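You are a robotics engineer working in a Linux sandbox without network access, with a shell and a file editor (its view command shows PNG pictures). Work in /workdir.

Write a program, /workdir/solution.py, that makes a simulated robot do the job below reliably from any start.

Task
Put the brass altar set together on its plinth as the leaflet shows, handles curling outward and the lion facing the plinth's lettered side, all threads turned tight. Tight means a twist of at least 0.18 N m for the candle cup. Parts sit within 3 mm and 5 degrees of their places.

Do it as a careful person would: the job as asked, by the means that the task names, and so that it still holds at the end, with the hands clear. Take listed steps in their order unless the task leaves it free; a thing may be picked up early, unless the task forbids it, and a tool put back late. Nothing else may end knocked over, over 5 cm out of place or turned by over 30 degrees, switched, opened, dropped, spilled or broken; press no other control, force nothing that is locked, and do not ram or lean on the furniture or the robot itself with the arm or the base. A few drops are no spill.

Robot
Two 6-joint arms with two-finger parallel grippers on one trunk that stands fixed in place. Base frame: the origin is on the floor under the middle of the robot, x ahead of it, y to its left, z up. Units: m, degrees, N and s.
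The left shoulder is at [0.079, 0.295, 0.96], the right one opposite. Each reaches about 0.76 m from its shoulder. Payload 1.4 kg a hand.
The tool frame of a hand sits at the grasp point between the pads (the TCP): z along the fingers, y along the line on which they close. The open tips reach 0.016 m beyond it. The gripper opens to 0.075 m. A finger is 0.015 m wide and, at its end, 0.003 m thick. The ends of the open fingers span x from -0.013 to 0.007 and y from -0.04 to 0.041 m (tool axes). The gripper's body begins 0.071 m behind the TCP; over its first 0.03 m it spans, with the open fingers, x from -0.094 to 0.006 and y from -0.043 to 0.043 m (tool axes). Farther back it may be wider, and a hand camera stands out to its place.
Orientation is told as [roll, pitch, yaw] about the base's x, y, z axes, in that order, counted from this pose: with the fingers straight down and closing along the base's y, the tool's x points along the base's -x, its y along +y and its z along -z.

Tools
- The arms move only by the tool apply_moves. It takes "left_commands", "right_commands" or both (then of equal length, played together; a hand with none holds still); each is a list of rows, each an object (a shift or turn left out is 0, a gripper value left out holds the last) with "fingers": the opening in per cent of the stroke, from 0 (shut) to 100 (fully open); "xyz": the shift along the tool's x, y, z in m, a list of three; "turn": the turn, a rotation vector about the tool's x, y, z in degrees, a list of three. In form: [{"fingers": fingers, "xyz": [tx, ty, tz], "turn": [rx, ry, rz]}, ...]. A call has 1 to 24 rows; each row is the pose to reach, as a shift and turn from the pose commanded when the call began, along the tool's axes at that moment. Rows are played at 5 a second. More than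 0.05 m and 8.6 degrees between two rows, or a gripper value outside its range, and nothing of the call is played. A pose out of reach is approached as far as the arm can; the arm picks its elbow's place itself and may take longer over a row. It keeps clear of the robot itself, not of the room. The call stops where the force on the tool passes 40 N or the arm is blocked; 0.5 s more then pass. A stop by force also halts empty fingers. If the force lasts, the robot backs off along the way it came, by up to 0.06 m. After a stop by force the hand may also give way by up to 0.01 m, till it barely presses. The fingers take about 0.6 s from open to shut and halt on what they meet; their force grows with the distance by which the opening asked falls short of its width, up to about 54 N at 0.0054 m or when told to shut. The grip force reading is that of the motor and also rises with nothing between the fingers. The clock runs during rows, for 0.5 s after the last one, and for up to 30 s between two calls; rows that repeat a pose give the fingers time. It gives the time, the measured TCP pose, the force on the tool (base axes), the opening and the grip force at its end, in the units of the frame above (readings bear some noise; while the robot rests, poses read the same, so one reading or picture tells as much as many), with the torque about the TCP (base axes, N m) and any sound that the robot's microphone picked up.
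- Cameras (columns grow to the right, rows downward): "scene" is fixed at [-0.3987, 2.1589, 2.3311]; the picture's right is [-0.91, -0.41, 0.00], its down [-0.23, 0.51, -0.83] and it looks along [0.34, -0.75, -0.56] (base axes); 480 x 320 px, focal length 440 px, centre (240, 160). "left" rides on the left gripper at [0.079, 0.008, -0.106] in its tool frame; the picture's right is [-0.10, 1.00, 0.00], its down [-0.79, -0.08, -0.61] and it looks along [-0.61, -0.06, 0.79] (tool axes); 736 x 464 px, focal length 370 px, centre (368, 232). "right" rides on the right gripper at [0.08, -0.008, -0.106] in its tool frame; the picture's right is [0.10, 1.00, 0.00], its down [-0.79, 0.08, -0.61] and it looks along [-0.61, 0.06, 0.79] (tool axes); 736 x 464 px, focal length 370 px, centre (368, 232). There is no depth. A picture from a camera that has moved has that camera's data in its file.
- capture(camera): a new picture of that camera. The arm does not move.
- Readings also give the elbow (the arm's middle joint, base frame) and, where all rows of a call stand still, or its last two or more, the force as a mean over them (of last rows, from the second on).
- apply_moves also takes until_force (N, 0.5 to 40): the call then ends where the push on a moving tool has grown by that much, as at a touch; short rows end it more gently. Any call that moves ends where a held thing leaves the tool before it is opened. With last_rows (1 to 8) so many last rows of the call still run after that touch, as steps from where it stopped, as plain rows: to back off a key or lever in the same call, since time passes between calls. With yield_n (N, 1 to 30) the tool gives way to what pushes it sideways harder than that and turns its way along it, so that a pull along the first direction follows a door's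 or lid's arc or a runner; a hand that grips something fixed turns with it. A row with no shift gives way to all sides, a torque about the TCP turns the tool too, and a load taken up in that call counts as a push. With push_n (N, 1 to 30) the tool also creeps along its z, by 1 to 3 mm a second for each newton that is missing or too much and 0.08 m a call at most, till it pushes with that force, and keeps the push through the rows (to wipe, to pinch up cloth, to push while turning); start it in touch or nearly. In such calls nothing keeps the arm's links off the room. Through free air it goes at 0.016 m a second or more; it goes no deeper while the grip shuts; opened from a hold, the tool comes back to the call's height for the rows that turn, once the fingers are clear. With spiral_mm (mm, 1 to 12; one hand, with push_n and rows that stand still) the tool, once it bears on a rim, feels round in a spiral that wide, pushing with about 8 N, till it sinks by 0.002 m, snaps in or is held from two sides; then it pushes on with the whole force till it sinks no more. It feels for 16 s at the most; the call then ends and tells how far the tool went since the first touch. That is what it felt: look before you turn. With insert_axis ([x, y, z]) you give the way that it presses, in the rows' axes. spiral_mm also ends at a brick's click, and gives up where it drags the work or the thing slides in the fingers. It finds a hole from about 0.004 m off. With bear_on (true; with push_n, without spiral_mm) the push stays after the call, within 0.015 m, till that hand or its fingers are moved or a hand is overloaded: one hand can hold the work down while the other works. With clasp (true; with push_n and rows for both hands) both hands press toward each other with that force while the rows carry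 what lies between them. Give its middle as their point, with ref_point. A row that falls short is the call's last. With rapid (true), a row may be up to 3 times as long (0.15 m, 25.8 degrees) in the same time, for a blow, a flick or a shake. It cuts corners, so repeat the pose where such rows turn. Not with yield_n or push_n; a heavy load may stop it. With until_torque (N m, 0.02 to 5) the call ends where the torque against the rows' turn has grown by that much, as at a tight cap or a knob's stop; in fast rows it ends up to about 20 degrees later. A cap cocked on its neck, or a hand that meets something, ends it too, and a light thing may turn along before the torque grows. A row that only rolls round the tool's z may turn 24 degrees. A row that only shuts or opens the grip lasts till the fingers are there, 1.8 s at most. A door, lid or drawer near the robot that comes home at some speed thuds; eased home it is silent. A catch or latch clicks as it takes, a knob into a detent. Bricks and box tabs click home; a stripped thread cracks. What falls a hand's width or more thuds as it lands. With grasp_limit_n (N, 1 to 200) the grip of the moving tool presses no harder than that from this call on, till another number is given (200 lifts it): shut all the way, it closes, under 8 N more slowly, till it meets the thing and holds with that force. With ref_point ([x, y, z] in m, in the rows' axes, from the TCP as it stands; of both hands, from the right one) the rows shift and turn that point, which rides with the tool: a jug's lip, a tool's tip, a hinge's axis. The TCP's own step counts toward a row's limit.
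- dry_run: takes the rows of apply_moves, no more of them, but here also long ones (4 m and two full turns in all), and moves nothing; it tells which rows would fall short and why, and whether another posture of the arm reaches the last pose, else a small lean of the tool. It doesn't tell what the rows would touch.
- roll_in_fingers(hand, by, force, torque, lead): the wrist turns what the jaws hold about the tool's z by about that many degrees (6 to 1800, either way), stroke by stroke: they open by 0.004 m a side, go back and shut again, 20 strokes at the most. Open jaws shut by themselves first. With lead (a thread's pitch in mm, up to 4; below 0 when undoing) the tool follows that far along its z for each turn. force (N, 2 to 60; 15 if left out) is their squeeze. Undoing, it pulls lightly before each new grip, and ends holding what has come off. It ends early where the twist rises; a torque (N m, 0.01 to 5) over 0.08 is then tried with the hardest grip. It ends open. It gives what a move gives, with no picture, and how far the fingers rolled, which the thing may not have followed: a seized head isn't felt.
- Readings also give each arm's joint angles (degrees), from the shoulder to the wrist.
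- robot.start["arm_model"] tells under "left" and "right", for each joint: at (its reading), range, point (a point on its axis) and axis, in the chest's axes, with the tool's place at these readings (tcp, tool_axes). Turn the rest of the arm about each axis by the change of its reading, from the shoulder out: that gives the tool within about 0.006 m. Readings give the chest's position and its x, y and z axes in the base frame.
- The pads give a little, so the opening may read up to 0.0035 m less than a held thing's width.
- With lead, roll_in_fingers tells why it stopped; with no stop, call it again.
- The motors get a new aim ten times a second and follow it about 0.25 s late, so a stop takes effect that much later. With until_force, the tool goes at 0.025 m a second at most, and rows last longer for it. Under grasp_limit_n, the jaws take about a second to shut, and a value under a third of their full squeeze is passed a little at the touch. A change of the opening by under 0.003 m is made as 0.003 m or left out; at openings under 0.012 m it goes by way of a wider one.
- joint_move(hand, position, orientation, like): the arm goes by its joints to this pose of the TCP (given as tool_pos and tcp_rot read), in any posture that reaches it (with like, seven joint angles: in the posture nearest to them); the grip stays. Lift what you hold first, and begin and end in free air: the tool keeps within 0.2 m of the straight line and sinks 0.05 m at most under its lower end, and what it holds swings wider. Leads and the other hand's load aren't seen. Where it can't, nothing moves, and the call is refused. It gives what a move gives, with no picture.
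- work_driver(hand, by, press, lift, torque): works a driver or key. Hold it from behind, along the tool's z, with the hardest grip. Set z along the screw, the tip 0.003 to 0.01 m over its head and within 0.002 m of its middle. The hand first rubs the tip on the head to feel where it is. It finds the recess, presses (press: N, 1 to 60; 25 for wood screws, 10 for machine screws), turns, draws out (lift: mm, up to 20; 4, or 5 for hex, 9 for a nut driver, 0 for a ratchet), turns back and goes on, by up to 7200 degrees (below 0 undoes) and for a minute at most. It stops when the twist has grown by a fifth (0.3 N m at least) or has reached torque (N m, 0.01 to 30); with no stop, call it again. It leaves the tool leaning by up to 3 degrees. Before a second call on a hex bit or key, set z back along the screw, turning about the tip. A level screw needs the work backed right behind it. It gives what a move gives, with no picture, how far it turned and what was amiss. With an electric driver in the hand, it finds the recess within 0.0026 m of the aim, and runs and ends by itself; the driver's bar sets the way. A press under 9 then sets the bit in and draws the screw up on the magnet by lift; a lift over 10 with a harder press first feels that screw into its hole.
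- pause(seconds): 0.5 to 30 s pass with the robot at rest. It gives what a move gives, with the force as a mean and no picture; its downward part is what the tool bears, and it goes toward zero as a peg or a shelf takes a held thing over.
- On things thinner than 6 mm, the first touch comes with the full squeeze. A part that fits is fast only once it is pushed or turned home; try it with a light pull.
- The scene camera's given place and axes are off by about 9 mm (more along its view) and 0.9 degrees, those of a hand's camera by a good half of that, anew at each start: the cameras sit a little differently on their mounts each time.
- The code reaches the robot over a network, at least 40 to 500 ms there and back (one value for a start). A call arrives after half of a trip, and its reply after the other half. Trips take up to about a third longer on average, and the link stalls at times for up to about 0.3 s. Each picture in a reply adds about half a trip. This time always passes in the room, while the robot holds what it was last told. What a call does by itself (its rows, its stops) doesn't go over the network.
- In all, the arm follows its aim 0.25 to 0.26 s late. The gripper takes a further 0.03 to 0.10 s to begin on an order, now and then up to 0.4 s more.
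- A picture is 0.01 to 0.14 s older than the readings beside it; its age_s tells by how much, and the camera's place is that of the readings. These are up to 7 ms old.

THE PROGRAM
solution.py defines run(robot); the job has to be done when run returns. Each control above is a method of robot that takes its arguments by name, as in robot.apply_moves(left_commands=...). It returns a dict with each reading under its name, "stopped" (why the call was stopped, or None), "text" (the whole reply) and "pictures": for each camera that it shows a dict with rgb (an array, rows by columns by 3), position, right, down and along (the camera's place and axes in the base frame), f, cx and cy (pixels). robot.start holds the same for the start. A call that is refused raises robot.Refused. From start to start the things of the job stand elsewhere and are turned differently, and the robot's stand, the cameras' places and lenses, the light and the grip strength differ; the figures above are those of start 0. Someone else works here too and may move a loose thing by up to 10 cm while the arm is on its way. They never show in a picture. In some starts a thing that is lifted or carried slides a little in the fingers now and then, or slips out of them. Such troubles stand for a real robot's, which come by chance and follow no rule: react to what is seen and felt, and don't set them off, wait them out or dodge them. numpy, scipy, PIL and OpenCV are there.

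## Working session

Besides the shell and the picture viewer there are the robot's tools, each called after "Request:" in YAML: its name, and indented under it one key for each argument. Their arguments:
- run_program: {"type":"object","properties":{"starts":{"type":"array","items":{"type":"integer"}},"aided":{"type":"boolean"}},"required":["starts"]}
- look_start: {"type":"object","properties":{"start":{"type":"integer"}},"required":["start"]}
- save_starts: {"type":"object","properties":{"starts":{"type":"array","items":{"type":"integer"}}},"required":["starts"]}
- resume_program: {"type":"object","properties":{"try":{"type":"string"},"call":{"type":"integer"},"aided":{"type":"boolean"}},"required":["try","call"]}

Start 0 reads:
time: 0.0
left_tool_pos: [0.3353, 0.2105, 0.9655]
left_tcp_rot: [0.2, -0.3, -0.3]
left_ft_force: [0.7, 0.2, 0.5]
left_ft_torque: [-0.04, 0.01, 0.01]
left_opening: 0.0749
left_grasp_force: 0.1
left_joint angles: [15.8, 12.8, 0.0, 93.6, 73.4, 90.2, 15.5]
left_elbow: [0.1361, 0.279, 1.217]
right_tool_pos: [0.2911, -0.4127, 0.9638]
right_tcp_rot: [-0.4, 0.1, -0.2]
right_ft_force: [0.0, 0.0, -0.9]
right_ft_torque: [-0.03, 0.03, 0.02]
right_opening: 0.0749
right_grasp_force: 0.1
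right_joint angles: [-22.1, 5.6, 0.0, 102.4, 72.0, 90.4, -21.9]
right_elbow: [0.1019, -0.3171, 1.2232]
chest position: [0.0001, 0.0001, 0.9602]
chest axes: [[1.0, -0.0004, 0.0], [0.0004, 1.0, 0.0], [0.0, 0.0, 1.0]]
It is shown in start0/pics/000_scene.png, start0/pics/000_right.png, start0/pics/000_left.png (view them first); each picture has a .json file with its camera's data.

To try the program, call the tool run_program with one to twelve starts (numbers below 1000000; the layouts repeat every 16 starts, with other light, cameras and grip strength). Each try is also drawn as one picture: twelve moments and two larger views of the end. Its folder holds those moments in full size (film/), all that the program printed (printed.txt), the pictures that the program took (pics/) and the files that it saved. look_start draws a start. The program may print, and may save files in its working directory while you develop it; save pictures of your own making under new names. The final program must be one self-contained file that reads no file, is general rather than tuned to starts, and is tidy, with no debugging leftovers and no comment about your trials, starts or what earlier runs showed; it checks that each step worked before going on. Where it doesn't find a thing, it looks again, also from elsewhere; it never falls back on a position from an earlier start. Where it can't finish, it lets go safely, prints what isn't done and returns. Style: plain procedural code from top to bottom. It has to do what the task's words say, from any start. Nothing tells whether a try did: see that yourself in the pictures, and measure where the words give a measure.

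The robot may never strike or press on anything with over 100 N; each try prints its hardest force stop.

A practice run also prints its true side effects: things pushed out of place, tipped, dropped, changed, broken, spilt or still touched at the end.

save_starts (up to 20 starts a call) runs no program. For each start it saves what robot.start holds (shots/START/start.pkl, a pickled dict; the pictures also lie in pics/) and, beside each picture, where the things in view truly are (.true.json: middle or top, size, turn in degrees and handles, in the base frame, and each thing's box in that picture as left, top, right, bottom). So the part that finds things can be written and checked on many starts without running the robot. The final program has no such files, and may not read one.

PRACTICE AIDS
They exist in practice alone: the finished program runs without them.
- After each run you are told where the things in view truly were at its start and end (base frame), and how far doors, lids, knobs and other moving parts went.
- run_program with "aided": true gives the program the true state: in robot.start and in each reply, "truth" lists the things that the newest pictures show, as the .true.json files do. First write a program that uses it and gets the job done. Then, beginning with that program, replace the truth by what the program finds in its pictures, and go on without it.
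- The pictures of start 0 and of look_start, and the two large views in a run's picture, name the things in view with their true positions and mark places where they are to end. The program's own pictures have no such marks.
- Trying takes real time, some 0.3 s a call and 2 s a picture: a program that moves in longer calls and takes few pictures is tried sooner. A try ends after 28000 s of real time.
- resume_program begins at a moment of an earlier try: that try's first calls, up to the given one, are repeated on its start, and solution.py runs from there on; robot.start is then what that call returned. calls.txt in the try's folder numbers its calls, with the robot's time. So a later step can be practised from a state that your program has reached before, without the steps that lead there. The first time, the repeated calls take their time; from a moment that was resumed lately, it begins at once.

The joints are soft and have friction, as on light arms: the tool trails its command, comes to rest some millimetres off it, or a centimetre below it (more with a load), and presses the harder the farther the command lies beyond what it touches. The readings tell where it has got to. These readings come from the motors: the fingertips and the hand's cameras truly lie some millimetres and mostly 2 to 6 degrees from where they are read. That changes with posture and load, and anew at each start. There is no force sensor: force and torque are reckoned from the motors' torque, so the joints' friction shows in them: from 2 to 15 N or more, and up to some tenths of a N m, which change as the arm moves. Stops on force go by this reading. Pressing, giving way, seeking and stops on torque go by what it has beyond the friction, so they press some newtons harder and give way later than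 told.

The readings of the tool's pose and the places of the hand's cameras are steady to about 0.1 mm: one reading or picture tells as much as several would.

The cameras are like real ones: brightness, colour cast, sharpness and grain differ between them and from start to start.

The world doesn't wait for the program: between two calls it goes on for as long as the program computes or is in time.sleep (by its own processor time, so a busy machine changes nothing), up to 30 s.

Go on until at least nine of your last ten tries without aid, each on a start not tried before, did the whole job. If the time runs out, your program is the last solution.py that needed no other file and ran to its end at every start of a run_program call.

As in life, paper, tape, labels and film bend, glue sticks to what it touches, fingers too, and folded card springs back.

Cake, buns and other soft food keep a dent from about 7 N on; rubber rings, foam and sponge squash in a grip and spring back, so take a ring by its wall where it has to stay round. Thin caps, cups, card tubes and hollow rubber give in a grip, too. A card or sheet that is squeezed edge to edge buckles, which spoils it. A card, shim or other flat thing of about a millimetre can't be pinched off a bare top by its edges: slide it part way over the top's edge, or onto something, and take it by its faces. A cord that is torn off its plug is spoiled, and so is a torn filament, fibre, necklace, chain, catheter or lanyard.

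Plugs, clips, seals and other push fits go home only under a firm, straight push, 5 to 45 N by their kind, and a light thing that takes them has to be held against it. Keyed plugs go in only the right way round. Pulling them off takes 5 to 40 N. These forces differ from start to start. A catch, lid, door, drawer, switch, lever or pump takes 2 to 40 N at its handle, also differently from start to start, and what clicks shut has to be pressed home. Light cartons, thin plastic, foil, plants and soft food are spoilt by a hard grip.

```bash
cd /workdir; ls -laR . | head -50; cat start0/pics/*.json; nproc; free -g; python3 -c "import cv2, scipy, numpy, sys; print(cv2.__version__, scipy.__version__, numpy.__version__, sys.version)"; pip list 2>/dev/null
```

```text
.:
total 16
drwxr-xr-x  4 agent agent 4096 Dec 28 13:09 .
drwxr-xr-x 22 root  root  4096 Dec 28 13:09 ..
drwxr-xr-x  2 agent agent 4096 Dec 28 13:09 pics
drwxr-xr-x  3 agent agent 4096 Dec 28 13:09 start0

./pics:
total 8
drwxr-xr-x 2 agent agent 4096 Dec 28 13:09 .
drwxr-xr-x 4 agent agent 4096 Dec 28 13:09 ..

./start0:
total 12
drwxr-xr-x 3 agent agent 4096 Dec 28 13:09 .
drwxr-xr-x 4 agent agent 4096 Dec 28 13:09 ..
drwxr-xr-x 2 agent agent 4096 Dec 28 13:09 pics

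./start0/pics:
total 1232
drwxr-xr-x 2 agent agent   4096 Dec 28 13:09 .
drwxr-xr-x 3 agent agent   4096 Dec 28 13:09 ..
-rw-r--r-- 1 agent agent    196 Jan  1  1970 000_left.json
-rw-r--r-- 1 agent agent 513848 Jan  1  1970 000_left.png
-rw-r--r-- 1 agent agent    199 Jan  1  1970 000_right.json
-rw-r--r-- 1 agent agent 493951 Jan  1  1970 000_right.png
-rw-r--r-- 1 agent agent    199 Jan  1  1970 000_scene.json
-rw-r--r-- 1 agent agent 228954 Jan  1  1970 000_scene.png
{"position": [0.2549, 0.2198, 1.0713], "right": [0.103, 0.9947, 0.0026], "down": [0.784, -0.0828, 0.6152], "along": [0.6121, -0.0613, -0.7884], "f": 370.1, "cx": 368.0, "cy": 232.0, "age_s": 0.11}{"position": [0.2111, -0.4193, 1.0711], "right": [-0.0929, 0.9956, -0.0071], "down": [0.7889, 0.078, 0.6096], "along": [0.6074, 0.0511, -0.7927], "f": 370.1, "cx": 368.0, "cy": 232.0, "age_s": 0.131}{"position": [-0.3987, 2.1589, 2.3311], "right": [-0.9115, -0.4114, 0.0], "down": [-0.2311, 0.512, -0.8273], "along": [0.3404, -0.7541, -0.5617], "f": 439.6, "cx": 240.0, "cy": 160.0, "age_s": 0.134}2
               total        used        free      shared  buff/cache   available
Mem:               3           0           3           0           0           3
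Swap:              0           0           0
4.12.0 1.16.1 2.3.5 3.13.15 (main, Aug  5 2026, 12:25:43) [GCC 15.3.0]
```

View /workdir/start0/pics/000_scene.png

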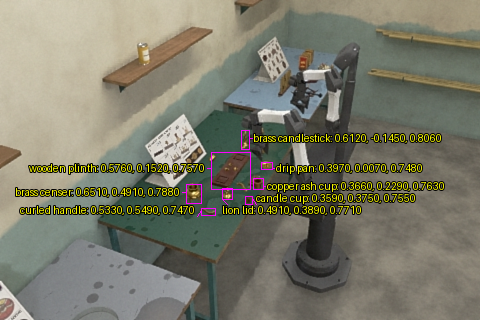

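View /workdir/start0/pics/000_right.png

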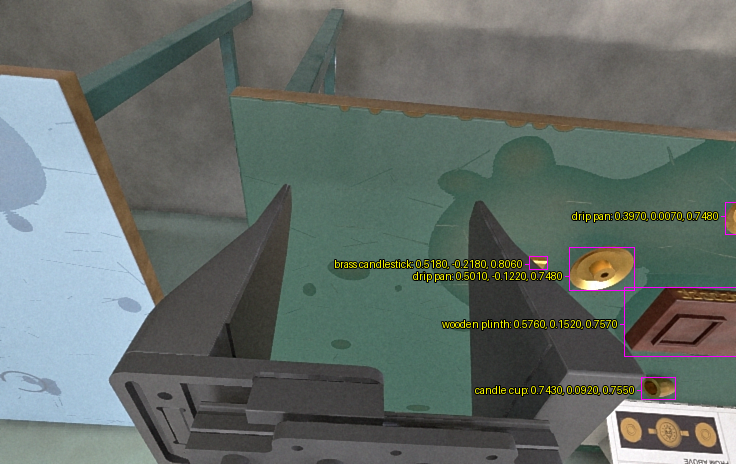

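View /workdir/start0/pics/000_left.png

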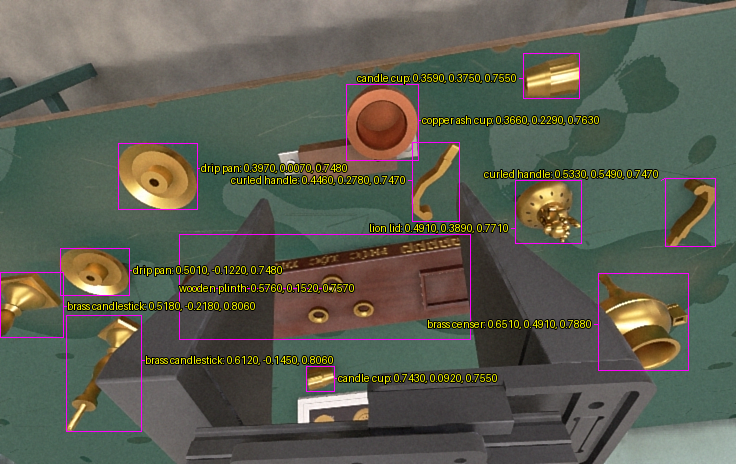

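Request:
save_starts:
  starts: [0,1,2,3,4,5,6,7,8,9,10,11,12,13,14,15]

```text
shots/0: start.pkl, pics/000_scene.true.json, pics/000_right.true.json, pics/000_left.true.json
shots/1: start.pkl, pics/000_scene.true.json, pics/000_right.true.json, pics/000_left.true.json
shots/2: start.pkl, pics/000_scene.true.json, pics/000_right.true.json, pics/000_left.true.json
shots/3: start.pkl, pics/000_scene.true.json, pics/000_right.true.json, pics/000_left.true.json
shots/4: start.pkl, pics/000_scene.true.json, pics/000_right.true.json, pics/000_left.true.json
shots/5: start.pkl, pics/000_scene.true.json, pics/000_right.true.json, pics/000_left.true.json
shots/6: start.pkl, pics/000_scene.true.json, pics/000_right.true.json, pics/000_left.true.json
shots/7: start.pkl, pics/000_scene.true.json, pics/000_right.true.json, pics/000_left.true.json
shots/8: start.pkl, pics/000_scene.true.json, pics/000_right.true.json, pics/000_left.true.json
shots/9: start.pkl, pics/000_scene.true.json, pics/000_right.true.json, pics/000_left.true.json
shots/10: start.pkl, pics/000_scene.true.json, pics/000_right.true.json, pics/000_left.true.json
shots/11: start.pkl, pics/000_scene.true.json, pics/000_right.true.json, pics/000_left.true.json
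shots/12: start.pkl, pics/000_scene.true.json, pics/000_right.true.json, pics/000_left.true.json
shots/13: start.pkl, pics/000_scene.true.json, pics/000_right.true.json, pics/000_left.true.json
shots/14: start.pkl, pics/000_scene.true.json, pics/000_right.true.json, pics/000_left.true.json
shots/15: start.pkl, pics/000_scene.true.json, pics/000_right.true.json, pics/000_left.true.json
```

Request:
look_start:
  start: 1

```text
time: 0.0
left_tool_pos: [0.3065, 0.2467, 0.9658]
left_tcp_rot: [-0.3, 0.3, -0.3]
left_ft_force: [-0.5, 0.0, -0.3]
left_ft_torque: [-0.02, 0.01, 0.01]
left_opening: 0.0749
left_grasp_force: 0.1
left_joint angles: [10.2, 5.4, 0.0, 102.2, 72.7, 89.6, 9.9]
left_elbow: [0.1041, 0.2922, 1.2231]
right_tool_pos: [0.2713, -0.0405, 1.0038]
right_tcp_rot: [-0.1, -0.3, 0.3]
right_ft_force: [-1.1, -0.2, -0.3]
right_ft_torque: [-0.01, -0.02, -0.03]
right_opening: 0.0749
right_grasp_force: 0.0
right_joint angles: [45.7, 20.9, 0.0, 74.3, 84.7, 90.3, 45.3]
right_elbow: [0.1401, -0.2178, 1.207]
chest position: [0.0001, 0.0, 0.96]
chest axes: [[1.0, 0.0, 0.0], [0.0, 1.0, 0.0], [0.0, 0.0, 1.0]]
head pan, tilt: [22.4, 57.1]
pictures: runs/002_start1/pics/000_scene.png, runs/002_start1/pics/000_right.png, runs/002_start1/pics/000_left.png
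```

```bash
cd /workdir; cat shots/0/pics/000_left.true.json; echo; cat shots/0/pics/000_scene.true.json; echo; python3 -c "
import pickle
d=pickle.load(open('shots/0/start.pkl','rb'))
for k,v in d.items():
    if k=='pictures':
        for c,p in v.items(): print(c,{a:(b if a!='rgb' else b.shape) for a,b in p.items()})
    else: print(k,':',v)
"; ls -R runs shots/0
```

```text
{"time_s": 0.0, "things": [{"name": "wooden plinth", "centre": [0.576, 0.152, 0.757], "size": [0.35, 0.11, 0.034], "yaw": -89.0, "tilt": 0, "foot_top_z": [0.74, 0.774], "box": [179, 234, 470, 339]}, {"name": "brass censer", "centre": [0.651, 0.491, 0.788], "size": [0.114, 0.087, 0.097], "yaw": -75.0, "tilt": 0, "foot_top_z": [0.74, 0.837], "box": [598, 273, 688, 370]}, {"name": "copper ash cup", "centre": [0.366, 0.229, 0.763], "size": [0.058, 0.058, 0.046], "yaw": -4.0, "tilt": 0, "foot_top_z": [0.74, 0.786], "box": [346, 84, 418, 160]}, {"name": "lion lid", "centre": [0.491, 0.389, 0.771], "size": [0.058, 0.058, 0.063], "yaw": -2.0, "tilt": 0, "foot_top_z": [0.74, 0.803], "box": [515, 180, 581, 243]}, {"name": "curled handle", "centre": [0.533, 0.549, 0.747], "size": [0.03, 0.015, 0.083], "yaw": -100.0, "tilt": 90, "foot_top_z": [0.739, 0.755], "box": [665, 178, 715, 246]}, {"name": "brass candlestick", "centre": [0.612, -0.145, 0.806], "size": [0.05, 0.05, 0.131], "yaw": -150.0, "tilt": 0, "foot_top_z": [0.74, 0.871], "box": [66, 315, 141, 431]}, {"name": "drip pan", "centre": [0.501, -0.122, 0.748], "size": [0.072, 0.072, 0.016], "yaw": 55.0, "tilt": 0, "foot_top_z": [0.74, 0.756], "box": [60, 248, 129, 295]}, {"name": "curled handle", "centre": [0.446, 0.278, 0.747], "size": [0.03, 0.015, 0.083], "yaw": 55.0, "tilt": 90, "foot_top_z": [0.739, 0.755], "box": [412, 142, 459, 221]}, {"name": "brass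 candlestick", "centre": [0.518, -0.218, 0.806], "size": [0.05, 0.05, 0.131], "yaw": 90.0, "tilt": 0, "foot_top_z": [0.74, 0.871], "box": [0, 272, 63, 337]}, {"name": "drip pan", "centre": [0.397, 0.007, 0.748], "size": [0.072, 0.072, 0.016], "yaw": -169.0, "tilt": 0, "foot_top_z": [0.74, 0.756], "box": [118, 143, 197, 209]}, {"name": "candle cup", "centre": [0.359, 0.375, 0.755], "size": [0.03, 0.03, 0.037], "yaw": -83.0, "tilt": 78, "foot_top_z": [0.737, 0.773], "box": [523, 53, 579, 98]}, {"name": "candle cup", "centre": [0.743, 0.092, 0.755], "size": [0.03, 0.03, 0.037], "yaw": 85.0, "tilt": 78, "foot_top_z": [0.737, 0.773], "box": [306, 366, 334, 391]}]}
{"time_s": 0.0, "things": [{"name": "wooden plinth", "centre": [0.576, 0.152, 0.757], "size": [0.35, 0.11, 0.034], "yaw": -89.0, "tilt": 0, "foot_top_z": [0.74, 0.774], "box": [211, 152, 250, 189]}, {"name": "brass censer", "centre": [0.651, 0.491, 0.788], "size": [0.114, 0.087, 0.097], "yaw": -75.0, "tilt": 0, "foot_top_z": [0.74, 0.837], "box": [186, 184, 201, 203]}, {"name": "copper ash cup", "centre": [0.366, 0.229, 0.763], "size": [0.058, 0.058, 0.046], "yaw": -4.0, "tilt": 0, "foot_top_z": [0.74, 0.786], "box": [253, 178, 263, 189]}, {"name": "lion lid", "centre": [0.491, 0.389, 0.771], "size": [0.058, 0.058, 0.063], "yaw": -2.0, "tilt": 0, "foot_top_z": [0.74, 0.803], "box": [222, 188, 232, 199]}, {"name": "curled handle", "centre": [0.533, 0.549, 0.747], "size": [0.03, 0.015, 0.083], "yaw": -100.0, "tilt": 90, "foot_top_z": [0.739, 0.755], "box": [201, 208, 215, 215]}, {"name": "brass candlestick", "centre": [0.612, -0.145, 0.806], "size": [0.05, 0.05, 0.131], "yaw": -150.0, "tilt": 0, "foot_top_z": [0.74, 0.871], "box": [241, 130, 249, 149]}, {"name": "drip pan", "centre": [0.501, -0.122, 0.748], "size": [0.072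, 0.072, 0.016], "yaw": 55.0, "tilt": 0, "foot_top_z": [0.74, 0.756]}, {"name": "curled handle", "centre": [0.446, 0.278, 0.747], "size": [0.03, 0.015, 0.083], "yaw": 55.0, "tilt": 90, "foot_top_z": [0.739, 0.755]}, {"name": "brass candlestick", "centre": [0.518, -0.218, 0.806], "size": [0.05, 0.05, 0.131], "yaw": 90.0, "tilt": 0, "foot_top_z": [0.74, 0.871]}, {"name": "drip pan", "centre": [0.397, 0.007, 0.748], "size": [0.072, 0.072, 0.016], "yaw": -169.0, "tilt": 0, "foot_top_z": [0.74, 0.756], "box": [261, 162, 272, 169]}, {"name": "candle cup", "centre": [0.359, 0.375, 0.755], "size": [0.03, 0.03, 0.037], "yaw": -83.0, "tilt": 78, "foot_top_z": [0.737, 0.773], "box": [245, 196, 252, 204]}, {"name": "candle cup", "centre": [0.743, 0.092, 0.755], "size": [0.03, 0.03, 0.037], "yaw": 85.0, "tilt": 78, "foot_top_z": [0.737, 0.773]}]}
stopped : None
text : time: 0.0
left_tool_pos: [0.3353, 0.2105, 0.9655]
left_tcp_rot: [0.2, -0.3, -0.3]
left_ft_force: [0.7, 0.2, 0.5]
left_ft_torque: [-0.04, 0.01, 0.01]
left_opening: 0.0749
left_grasp_force: 0.1
left_joint angles: [15.8, 12.8, 0.0, 93.6, 73.4, 90.2, 15.5]
left_elbow: [0.1361, 0.279, 1.217]
right_tool_pos: [0.2911, -0.4127, 0.9638]
right_tcp_rot: [-0.4, 0.1, -0.2]
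right_ft_force: [0.0, 0.0, -0.9]
right_ft_torque: [-0.03, 0.03, 0.02]
right_opening: 0.0749
right_grasp_force: 0.1
right_joint angles: [-22.1, 5.6, 0.0, 102.4, 72.0, 90.4, -21.9]
right_elbow: [0.1019, -0.3171, 1.2232]
chest position: [0.0001, 0.0001, 0.9602]
chest axes: [[1.0, -0.0004, 0.0], [0.0004, 1.0, 0.0], [0.0, 0.0, 1.0]]
time : 0.0
left_tool_pos : [0.3353, 0.2105, 0.9655]
left_tcp_rot : [0.2, -0.3, -0.3]
left_ft_force : [0.7, 0.2, 0.5]
left_ft_torque : [-0.04, 0.01, 0.01]
left_opening : 0.0749
left_grasp_force : 0.1
left_joint angles : [15.8, 12.8, 0.0, 93.6, 73.4, 90.2, 15.5]
left_elbow : [0.1361, 0.279, 1.217]
right_tool_pos : [0.2911, -0.4127, 0.9638]
right_tcp_rot : [-0.4, 0.1, -0.2]
right_ft_force : [0.0, 0.0, -0.9]
right_ft_torque : [-0.03, 0.03, 0.02]
right_opening : 0.0749
right_grasp_force : 0.1
right_joint angles : [-22.1, 5.6, 0.0, 102.4, 72.0, 90.4, -21.9]
right_elbow : [0.1019, -0.3171, 1.2232]
chest position : [0.0001, 0.0001, 0.9602]
chest axes : [[1.0, -0.0004, 0.0], [0.0004, 1.0, 0.0], [0.0, 0.0, 1.0]]
scene {'position': array([-0.3987,  2.1589,  2.3311]), 'right': array([-0.9115, -0.4114,  0.    ]), 'down': array([-0.2311,  0.512 , -0.8273]), 'along': array([ 0.3404, -0.7541, -0.5617]), 'f': 439.6, 'cx': 240.0, 'cy': 160.0, 'age_s': 0.134, 'rgb': (320, 480, 3)}
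right {'position': array([ 0.2111, -0.4193,  1.0711]), 'right': array([-0.0929,  0.9956, -0.0071]), 'down': array([0.7889, 0.078 , 0.6096]), 'along': array([ 0.6074,  0.0511, -0.7927]), 'f': 370.1, 'cx': 368.0, 'cy': 232.0, 'age_s': 0.131, 'rgb': (464, 736, 3)}
left {'position': array([0.2549, 0.2198, 1.0713]), 'right': array([0.103 , 0.9947, 0.0026]), 'down': array([ 0.784 , -0.0828,  0.6152]), 'along': array([ 0.6121, -0.0613, -0.7884]), 'f': 370.1, 'cx': 368.0, 'cy': 232.0, 'age_s': 0.11, 'rgb': (464, 736, 3)}
arm_model : {'left': {'at': [15.75, 12.79, 0.0, 93.58, 73.38, 90.23, 15.48], 'range': [[-148.0, 173.0], [-88.0, 118.0], [0.0, 0.0], [2.0, 175.0], [-88.0, 88.0], [2.0, 178.0], [-118.0, 118.0]], 'point': [[0.06, 0.3, -0.0409], [0.0792, 0.2945, 0.0], [0.0792, 0.2945, 0.0], [0.1355, 0.2787, 0.2575], [0.378, 0.2103, 0.246], [0.4163, 0.1995, 0.1722], [0.3785, 0.2103, 0.1367]], 'axis': [[0.0, 0.0, -1.0], [0.2715, 0.9624, 0.0], [0.0, 0.0, 0.0], [0.2715, 0.9624, 0.0], [0.2715, 0.9624, 0.0], [0.9624, -0.2715, 0.0044], [-0.0054, -0.0026, 1.0]], 'slides': [False, False, False, False, False, False, False], 'tcp': [0.3352, 0.2109, 0.0055], 'tool_axes': [[-1.0, 0.0048, -0.0053], [0.0048, 1.0, 0.0026], [0.0054, 0.0026, -1.0]]}, 'right': {'at': [-22.07, 5.6, 0.0, 102.39, 71.96, 90.41, -21.85], 'range': [[-148.0, 173.0], [-88.0, 118.0], [0.0, 0.0], [2.0, 175.0], [-88.0, 88.0], [2.0, 178.0], [-118.0, 118.0]], 'point': [[0.06, -0.3, -0.0409], [0.0785, -0.3075, 0.0], [0.0785, -0.3075, 0.0], [0.1024, -0.3172, 0.2627], [0.3355, -0.4117, 0.2441], [0.3722, -0.4266, 0.1702], [0.3355, -0.412, 0.1348]], 'axis': [[0.0, 0.0, 1.0], [0.3758, 0.9267, 0.0], [0.0, 0.0, 0.0], [0.3758, 0.9267, 0.0], [0.3758, 0.9267, 0.0], [-0.9267, 0.3758, -0.0008], [-0.0019, -0.0069, -1.0]], 'slides': [False, False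, False, False, False, False, False], 'tcp': [0.2913, -0.4127, 0.0039], 'tool_axes': [[-1.0, 0.0038, 0.0019], [0.0038, 1.0, -0.0069], [-0.0019, -0.0069, -1.0]]}}
runs:
002_start1

runs/002_start1:
pics

runs/002_start1/pics:
000_left.json
000_left.png
000_right.json
000_right.png
000_scene.json
000_scene.png

shots/0:
pics
start.pkl

shots/0/pics:
000_left.json
000_left.png
000_left.true.json
000_right.json
000_right.png
000_right.true.json
000_scene.json
000_scene.png
000_scene.true.json
```

View /workdir/runs/002_start1/pics/000_scene.png

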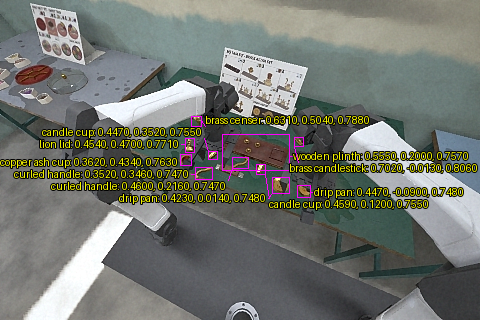

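View /workdir/runs/002_start1/pics/000_left.png

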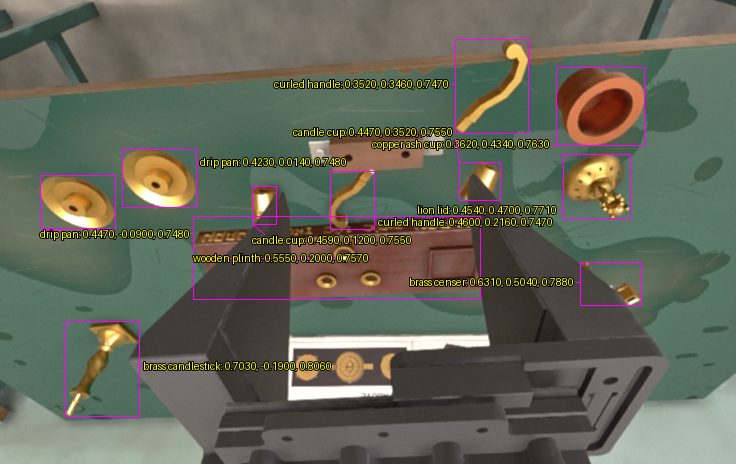

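View /workdir/runs/002_start1/pics/000_right.png

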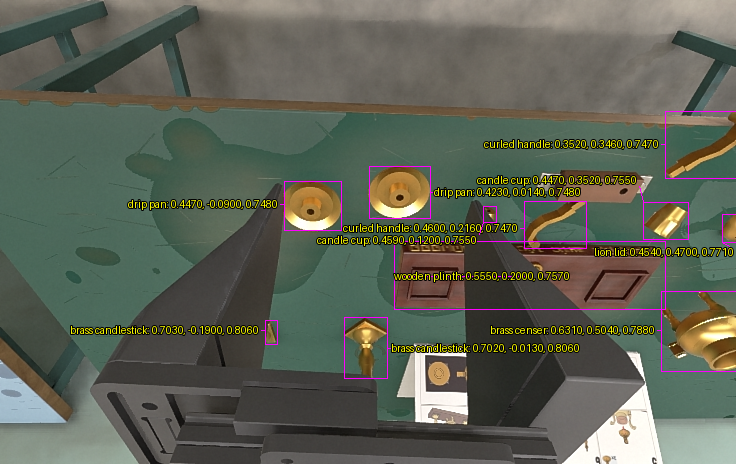

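```bash
cd /workdir; mkdir -p tmp; cat > tmp/truth.py <<'E'
import json,glob,pickle
def truth(s):
    out={}
    for c in ['scene','left','right']:
        for t in json.load(open(f'/workdir/shots/{s}/pics/000_{c}.true.json'))['things']:
            out[(t['name'],tuple(t['centre']))]=t
    return sorted(out.values(),key=lambda t:t['name'])
if __name__=='__main__':
  for s in range(16):
    d=pickle.load(open(f'/workdir/shots/{s}/start.pkl','rb'))
    print('== start',s,'L',d['left_tool_pos'],'R',d['right_tool_pos'],'chest',d['chest position'],'scene',d['pictures']['scene']['position'],d['pictures']['scene']['rgb'].shape,d['pictures']['left']['f'],d['pictures']['right']['f'], 'head' in d['text'])
    print('  '+'; '.join(f"{t['name'].split()[-1] if t['name']!='copper ash cup' else 'ash'} {t['centre'][0]:.3f},{t['centre'][1]:.3f},{t['centre'][2]:.3f} y{t['yaw']:.0f} t{t['tilt']}" for t in truth(s)))
E
python3 tmp/truth.py
python3 - <<'E'
import cv2, numpy as np
ims=[cv2.imread(f'/workdir/shots/{s}/pics/000_scene.png') for s in range(16)]
ims=[cv2.resize(i,(480,320)) for i in ims]
cv2.imwrite('/workdir/tmp/scenes.png',np.vstack([np.hstack(ims[r*4:r*4+4]) for r in range(4)]))
ims=[cv2.imread(f'/workdir/shots/{s}/pics/000_left.png') for s in range(16)]
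ims=[cv2.resize(i,(490,309),interpolation=cv2.INTER_AREA) for i in ims]
cv2.imwrite('/workdir/tmp/lefts.png',np.vstack([np.hstack(ims[r*4:r*4+4]) for r in range(4)]))
E
```

```text
== start 0 L [0.3353, 0.2105, 0.9655] R [0.2911, -0.4127, 0.9638] chest [0.0001, 0.0001, 0.9602] scene [-0.3987  2.1589  2.3311] (320, 480, 3) 370.1 370.1 False
  candlestick 0.612,-0.145,0.806 y-150 t0; candlestick 0.518,-0.218,0.806 y90 t0; censer 0.651,0.491,0.788 y-75 t0; cup 0.359,0.375,0.755 y-83 t78; cup 0.743,0.092,0.755 y85 t78; ash 0.366,0.229,0.763 y-4 t0; handle 0.533,0.549,0.747 y-100 t90; handle 0.446,0.278,0.747 y55 t90; pan 0.501,-0.122,0.748 y55 t0; pan 0.397,0.007,0.748 y-169 t0; lid 0.491,0.389,0.771 y-2 t0; plinth 0.576,0.152,0.757 y-89 t0
== start 1 L [0.3065, 0.2467, 0.9658] R [0.2713, -0.0405, 1.0038] chest [0.0001, 0.0, 0.96] scene [0.025  0.0293 1.4823] (320, 480, 3) 370.1 370.1 True
  candlestick 0.702,-0.013,0.806 y-130 t0; candlestick 0.703,-0.190,0.806 y5 t0; censer 0.631,0.504,0.788 y140 t0; cup 0.459,0.120,0.755 y176 t78; cup 0.447,0.352,0.755 y156 t78; ash 0.362,0.434,0.763 y94 t0; handle 0.460,0.216,0.747 y50 t90; handle 0.352,0.346,0.747 y-129 t90; pan 0.447,-0.090,0.748 y-89 t0; pan 0.423,0.014,0.748 y24 t0; lid 0.454,0.470,0.771 y132 t0; plinth 0.555,0.200,0.757 y-90 t0
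== start 2 L [0.3072, 0.1321, 0.9654] R [0.3087, -0.1266, 0.9661] chest [0.0, -0.0, 0.9599] scene [3.1300e-02 1.0000e-03 1.4828e+00] (320, 480, 3) 370.1 370.1 True
  candlestick 0.662,-0.047,0.806 y53 t0; candlestick 0.723,-0.246,0.806 y-12 t0; censer 0.597,0.304,0.788 y-102 t0; cup 0.465,0.241,0.755 y86 t78; cup 0.476,-0.206,0.755 y34 t78; ash 0.698,0.071,0.763 y158 t0; handle 0.368,0.083,0.747 y157 t90; handle 0.402,-0.097,0.747 y-102 t90; pan 0.579,-0.316,0.748 y-99 t0; pan 0.469,-0.306,0.748 y-19 t0; lid 0.486,0.383,0.771 y-107 t0; plinth 0.528,0.021,0.757 y-90 t0
== start 3 L [0.3172, 0.2366, 0.9654] R [0.2688, -0.0434, 0.9975] chest [0.0001, -0.0001, 0.9599] scene [0.0283 0.0074 1.4801] (320, 480, 3) 370.1 370.1 True
  candlestick 0.543,-0.332,0.806 y-116 t0; candlestick 0.637,-0.192,0.806 y137 t0; censer 0.659,0.326,0.788 y-81 t0; cup 0.614,0.209,0.755 y34 t78; cup 0.390,0.057,0.755 y-165 t78; ash 0.510,0.418,0.763 y-8 t0; handle 0.402,0.211,0.747 y-169 t90; handle 0.649,0.107,0.747 y111 t90; pan 0.358,-0.043,0.748 y-135 t0; pan 0.489,-0.153,0.748 y-23 t0; lid 0.364,0.343,0.771 y-114 t0; plinth 0.505,0.150,0.757 y-90 t0
== start 4 L [0.3475, 0.1882, 0.9654] R [0.2742, -0.4394, 0.9644] chest [-0.0, 0.0, 0.96] scene [0.0252 0.0148 1.4782] (320, 480, 3) 370.1 370.1 True
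  candlestick 0.544,-0.147,0.806 y108 t0; candlestick 0.534,-0.312,0.806 y158 t0; censer 0.539,0.453,0.788 y167 t0; cup 0.412,0.075,0.755 y-68 t78; cup 0.401,-0.113,0.755 y108 t78; ash 0.332,0.264,0.763 y176 t0; handle 0.337,0.005,0.747 y-13 t90; handle 0.452,-0.202,0.747 y142 t90; pan 0.681,-0.011,0.748 y-126 t0; pan 0.698,-0.289,0.748 y59 t0; lid 0.386,0.364,0.771 y-177 t0; plinth 0.513,0.109,0.757 y-89 t0
== start 5 L [0.2583, 0.4611, 1.0174] R [0.2602, -0.4587, 0.9972] chest [-0.0002, 0.0001, 0.96] scene [0.0378 0.0216 1.4941] (320, 480, 3) 370.1 370.1 True
  candlestick 0.697,-0.050,0.806 y10 t0; candlestick 0.708,0.078,0.806 y-117 t0; censer 0.532,0.377,0.788 y-17 t0; cup 0.654,-0.134,0.755 y77 t78; cup 0.560,-0.372,0.755 y62 t78; ash 0.430,0.523,0.763 y133 t0; handle 0.409,-0.027,0.747 y59 t90; handle 0.412,0.060,0.747 y98 t90; pan 0.388,-0.275,0.748 y-180 t0; pan 0.534,-0.261,0.748 y-10 t0; lid 0.412,0.359,0.771 y-166 t0; plinth 0.533,0.098,0.757 y-89 t0
== start 6 L [0.3257, 0.2245, 1.0144] R [0.3147, -0.1116, 0.9659] chest [-0.0002, -0.0, 0.9599] scene [0.0333 0.0092 1.4856] (320, 480, 3) 370.1 370.1 True
  candlestick 0.666,-0.132,0.806 y-152 t0; candlestick 0.621,-0.238,0.806 y10 t0; censer 0.707,0.246,0.788 y42 t0; cup 0.447,0.174,0.755 y37 t79; cup 0.463,0.269,0.755 y8 t78; ash 0.426,0.348,0.763 y47 t0; handle 0.633,0.454,0.747 y-50 t90; handle 0.410,-0.073,0.747 y175 t90; pan 0.516,-0.314,0.748 y91 t0; pan 0.500,-0.143,0.748 y118 t0; lid 0.401,0.480,0.771 y133 t0; plinth 0.555,0.150,0.757 y-90 t0
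== start 7 L [0.3086, 0.1292, 0.9669] R [0.3469, -0.1887, 0.9666] chest [-0.0, -0.0, 0.9599] scene [0.0343 0.006  1.4864] (320, 480, 3) 370.1 370.1 True
  candlestick 0.612,-0.173,0.806 y24 t0; candlestick 0.604,-0.334,0.806 y-141 t0; censer 0.484,0.435,0.788 y-174 t0; cup 0.404,0.080,0.755 y166 t78; cup 0.524,-0.226,0.755 y140 t78; ash 0.320,0.285,0.763 y-56 t0; handle 0.561,0.336,0.747 y-62 t90; handle 0.380,-0.008,0.747 y133 t90; pan 0.378,-0.159,0.748 y6 t0; pan 0.399,-0.436,0.748 y-165 t0; lid 0.416,0.289,0.771 y-161 t0; plinth 0.625,0.071,0.757 y-105 t0
== start 8 L [0.2782, 0.3258, 1.0081] R [0.2728, 0.0076, 0.9661] chest [0.0, 0.0001, 0.96] scene [0.0153 0.0275 1.4734] (320, 480, 3) 370.1 370.1 True
  candlestick 0.629,0.006,0.806 y-154 t0; candlestick 0.534,-0.117,0.806 y93 t0; censer 0.554,0.508,0.788 y-140 t0; cup 0.595,0.246,0.755 y102 t78; cup 0.292,0.071,0.755 y61 t78; ash 0.273,0.394,0.763 y53 t0; handle 0.307,0.318,0.750 y-144 t94; handle 0.273,0.498,0.747 y-6 t90; pan 0.300,-0.111,0.748 y82 t0; pan 0.440,-0.054,0.748 y18 t0; lid 0.351,0.520,0.771 y126 t0; plinth 0.436,0.210,0.757 y-98 t0
== start 9 L [0.2541, 0.4662, 1.0156] R [0.3203, -0.0944, 0.9655] chest [0.0001, 0.0001, 0.96] scene [0.0288 0.0061 1.4804] (320, 480, 3) 370.1 370.1 True
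  candlestick 0.594,-0.188,0.806 y-156 t0; candlestick 0.484,-0.255,0.806 y-22 t0; censer 0.607,0.400,0.788 y-177 t0; cup 0.325,-0.094,0.755 y-62 t78; cup 0.380,0.195,0.755 y-175 t78; ash 0.619,0.107,0.763 y-102 t0; handle 0.341,0.325,0.747 y78 t90; handle 0.603,0.203,0.747 y-118 t90; pan 0.630,-0.039,0.748 y81 t0; pan 0.547,-0.411,0.748 y-69 t0; lid 0.417,0.418,0.771 y163 t0; plinth 0.480,0.063,0.757 y-88 t0
== start 10 L [0.3395, 0.2013, 0.9655] R [0.3131, -0.1163, 0.9657] chest [0.0, 0.0001, 0.96] scene [-0.4926  2.1987  2.3127] (320, 480, 3) 370.1 370.1 False
  candlestick 0.695,-0.157,0.806 y-12 t0; candlestick 0.629,-0.248,0.806 y93 t0; censer 0.495,0.489,0.788 y163 t0; cup 0.600,-0.006,0.755 y162 t78; cup 0.471,-0.089,0.755 y-155 t78; ash 0.391,0.302,0.763 y23 t0; handle 0.404,0.005,0.747 y27 t90; handle 0.302,0.005,0.747 y100 t90; pan 0.375,-0.150,0.748 y23 t0; pan 0.434,-0.331,0.748 y-54 t0; leaflet 0.732,0.245,0.873 y-90 t0; lid 0.379,0.390,0.771 y-82 t0; plinth 0.505,0.150,0.757 y-90 t0
== start 11 L [0.3466, 0.2735, 0.9869] R [0.273, -0.0106, 0.9658] chest [-0.0001, 0.0001, 0.9601] scene [0.0259 0.0129 1.4785] (320, 480, 3) 370.1 370.1 True
  candlestick 0.600,-0.128,0.806 y10 t0; censer 0.664,0.507,0.788 y155 t0; cup 0.321,0.286,0.755 y54 t78; cup 0.495,-0.104,0.755 y4 t78; ash 0.339,0.346,0.763 y91 t0; handle 0.331,0.033,0.747 y-131 t90; handle 0.362,0.434,0.747 y-153 t90; pan 0.653,0.156,0.748 y173 t0; pan 0.441,-0.222,0.748 y22 t0; lid 0.507,0.465,0.771 y-171 t0; plinth 0.478,0.179,0.757 y-85 t0
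== start 12 L [0.2891, 0.1689, 1.0126] R [0.2506, -0.1099, 1.0249] chest [0.0001, 0.0001, 0.9599] scene [-0.2803  1.5938  2.1114] (320, 480, 3) 370.1 370.1 False
  candlestick 0.578,-0.273,0.806 y-6 t0; candlestick 0.318,-0.288,0.806 y174 t0; censer 0.553,0.438,0.788 y51 t0; cup 0.613,0.153,0.755 y-95 t78; cup 0.331,-0.044,0.755 y-79 t78; ash 0.354,0.301,0.763 y-13 t0; handle 0.270,0.301,0.747 y2 t90; handle 0.336,0.430,0.747 y46 t90; pan 0.330,-0.191,0.748 y-48 t0; pan 0.583,-0.157,0.748 y83 t0; lid 0.612,0.310,0.771 y89 t0; plinth 0.466,0.085,0.757 y-90 t0
== start 13 L [0.2644, 0.46, 0.9637] R [0.3178, -0.1058, 0.9656] chest [0.0001, -0.0, 0.96] scene [0.032  0.0048 1.4837] (320, 480, 3) 370.1 370.1 True
  candlestick 0.680,-0.048,0.806 y113 t0; candlestick 0.568,-0.203,0.806 y-76 t0; censer 0.596,0.453,0.788 y121 t0; cup 0.424,0.036,0.755 y-20 t78; cup 0.398,0.250,0.755 y-124 t78; ash 0.433,0.343,0.763 y-165 t0; handle 0.362,0.104,0.747 y-172 t90; handle 0.572,-0.116,0.747 y-103 t90; pan 0.414,-0.156,0.748 y58 t0; pan 0.484,-0.322,0.748 y72 t0; lid 0.676,0.198,0.771 y71 t0; plinth 0.554,0.119,0.757 y-89 t0
== start 14 L [0.2918, 0.2675, 0.9656] R [0.2996, -0.3917, 0.9631] chest [0.0, -0.0001, 0.96] scene [0.0275 0.015  1.4804] (320, 480, 3) 370.1 370.1 True
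  candlestick 0.571,-0.034,0.806 y-77 t0; candlestick 0.434,-0.199,0.806 y113 t0; censer 0.687,0.551,0.788 y150 t0; cup 0.344,0.130,0.755 y130 t78; cup 0.354,-0.133,0.755 y-90 t78; ash 0.669,0.269,0.763 y162 t0; handle 0.411,0.280,0.747 y170 t90; handle 0.363,0.020,0.747 y41 t90; pan 0.658,0.095,0.748 y154 t0; pan 0.450,-0.087,0.748 y-147 t0; lid 0.504,0.451,0.771 y103 t0; plinth 0.505,0.200,0.757 y-90 t0
== start 15 L [0.338, 0.2547, 0.9656] R [0.2948, -0.4081, 0.9923] chest [-0.0001, 0.0, 0.96] scene [ 2.8800e-02 -8.0000e-04  1.4803e+00] (320, 480, 3) 370.1 370.1 True
  candlestick 0.536,-0.212,0.806 y149 t0; candlestick 0.495,-0.316,0.806 y14 t0; censer 0.691,0.412,0.788 y-91 t0; cup 0.602,0.035,0.755 y99 t78; cup 0.381,-0.088,0.755 y77 t78; ash 0.359,0.339,0.763 y4 t0; handle 0.468,-0.093,0.747 y64 t90; handle 0.609,0.164,0.747 y0 t90; pan 0.396,-0.194,0.748 y18 t0; pan 0.353,0.016,0.748 y112 t0; lid 0.530,0.493,0.771 y65 t0; plinth 0.499,0.133,0.757 y-90 t0
```

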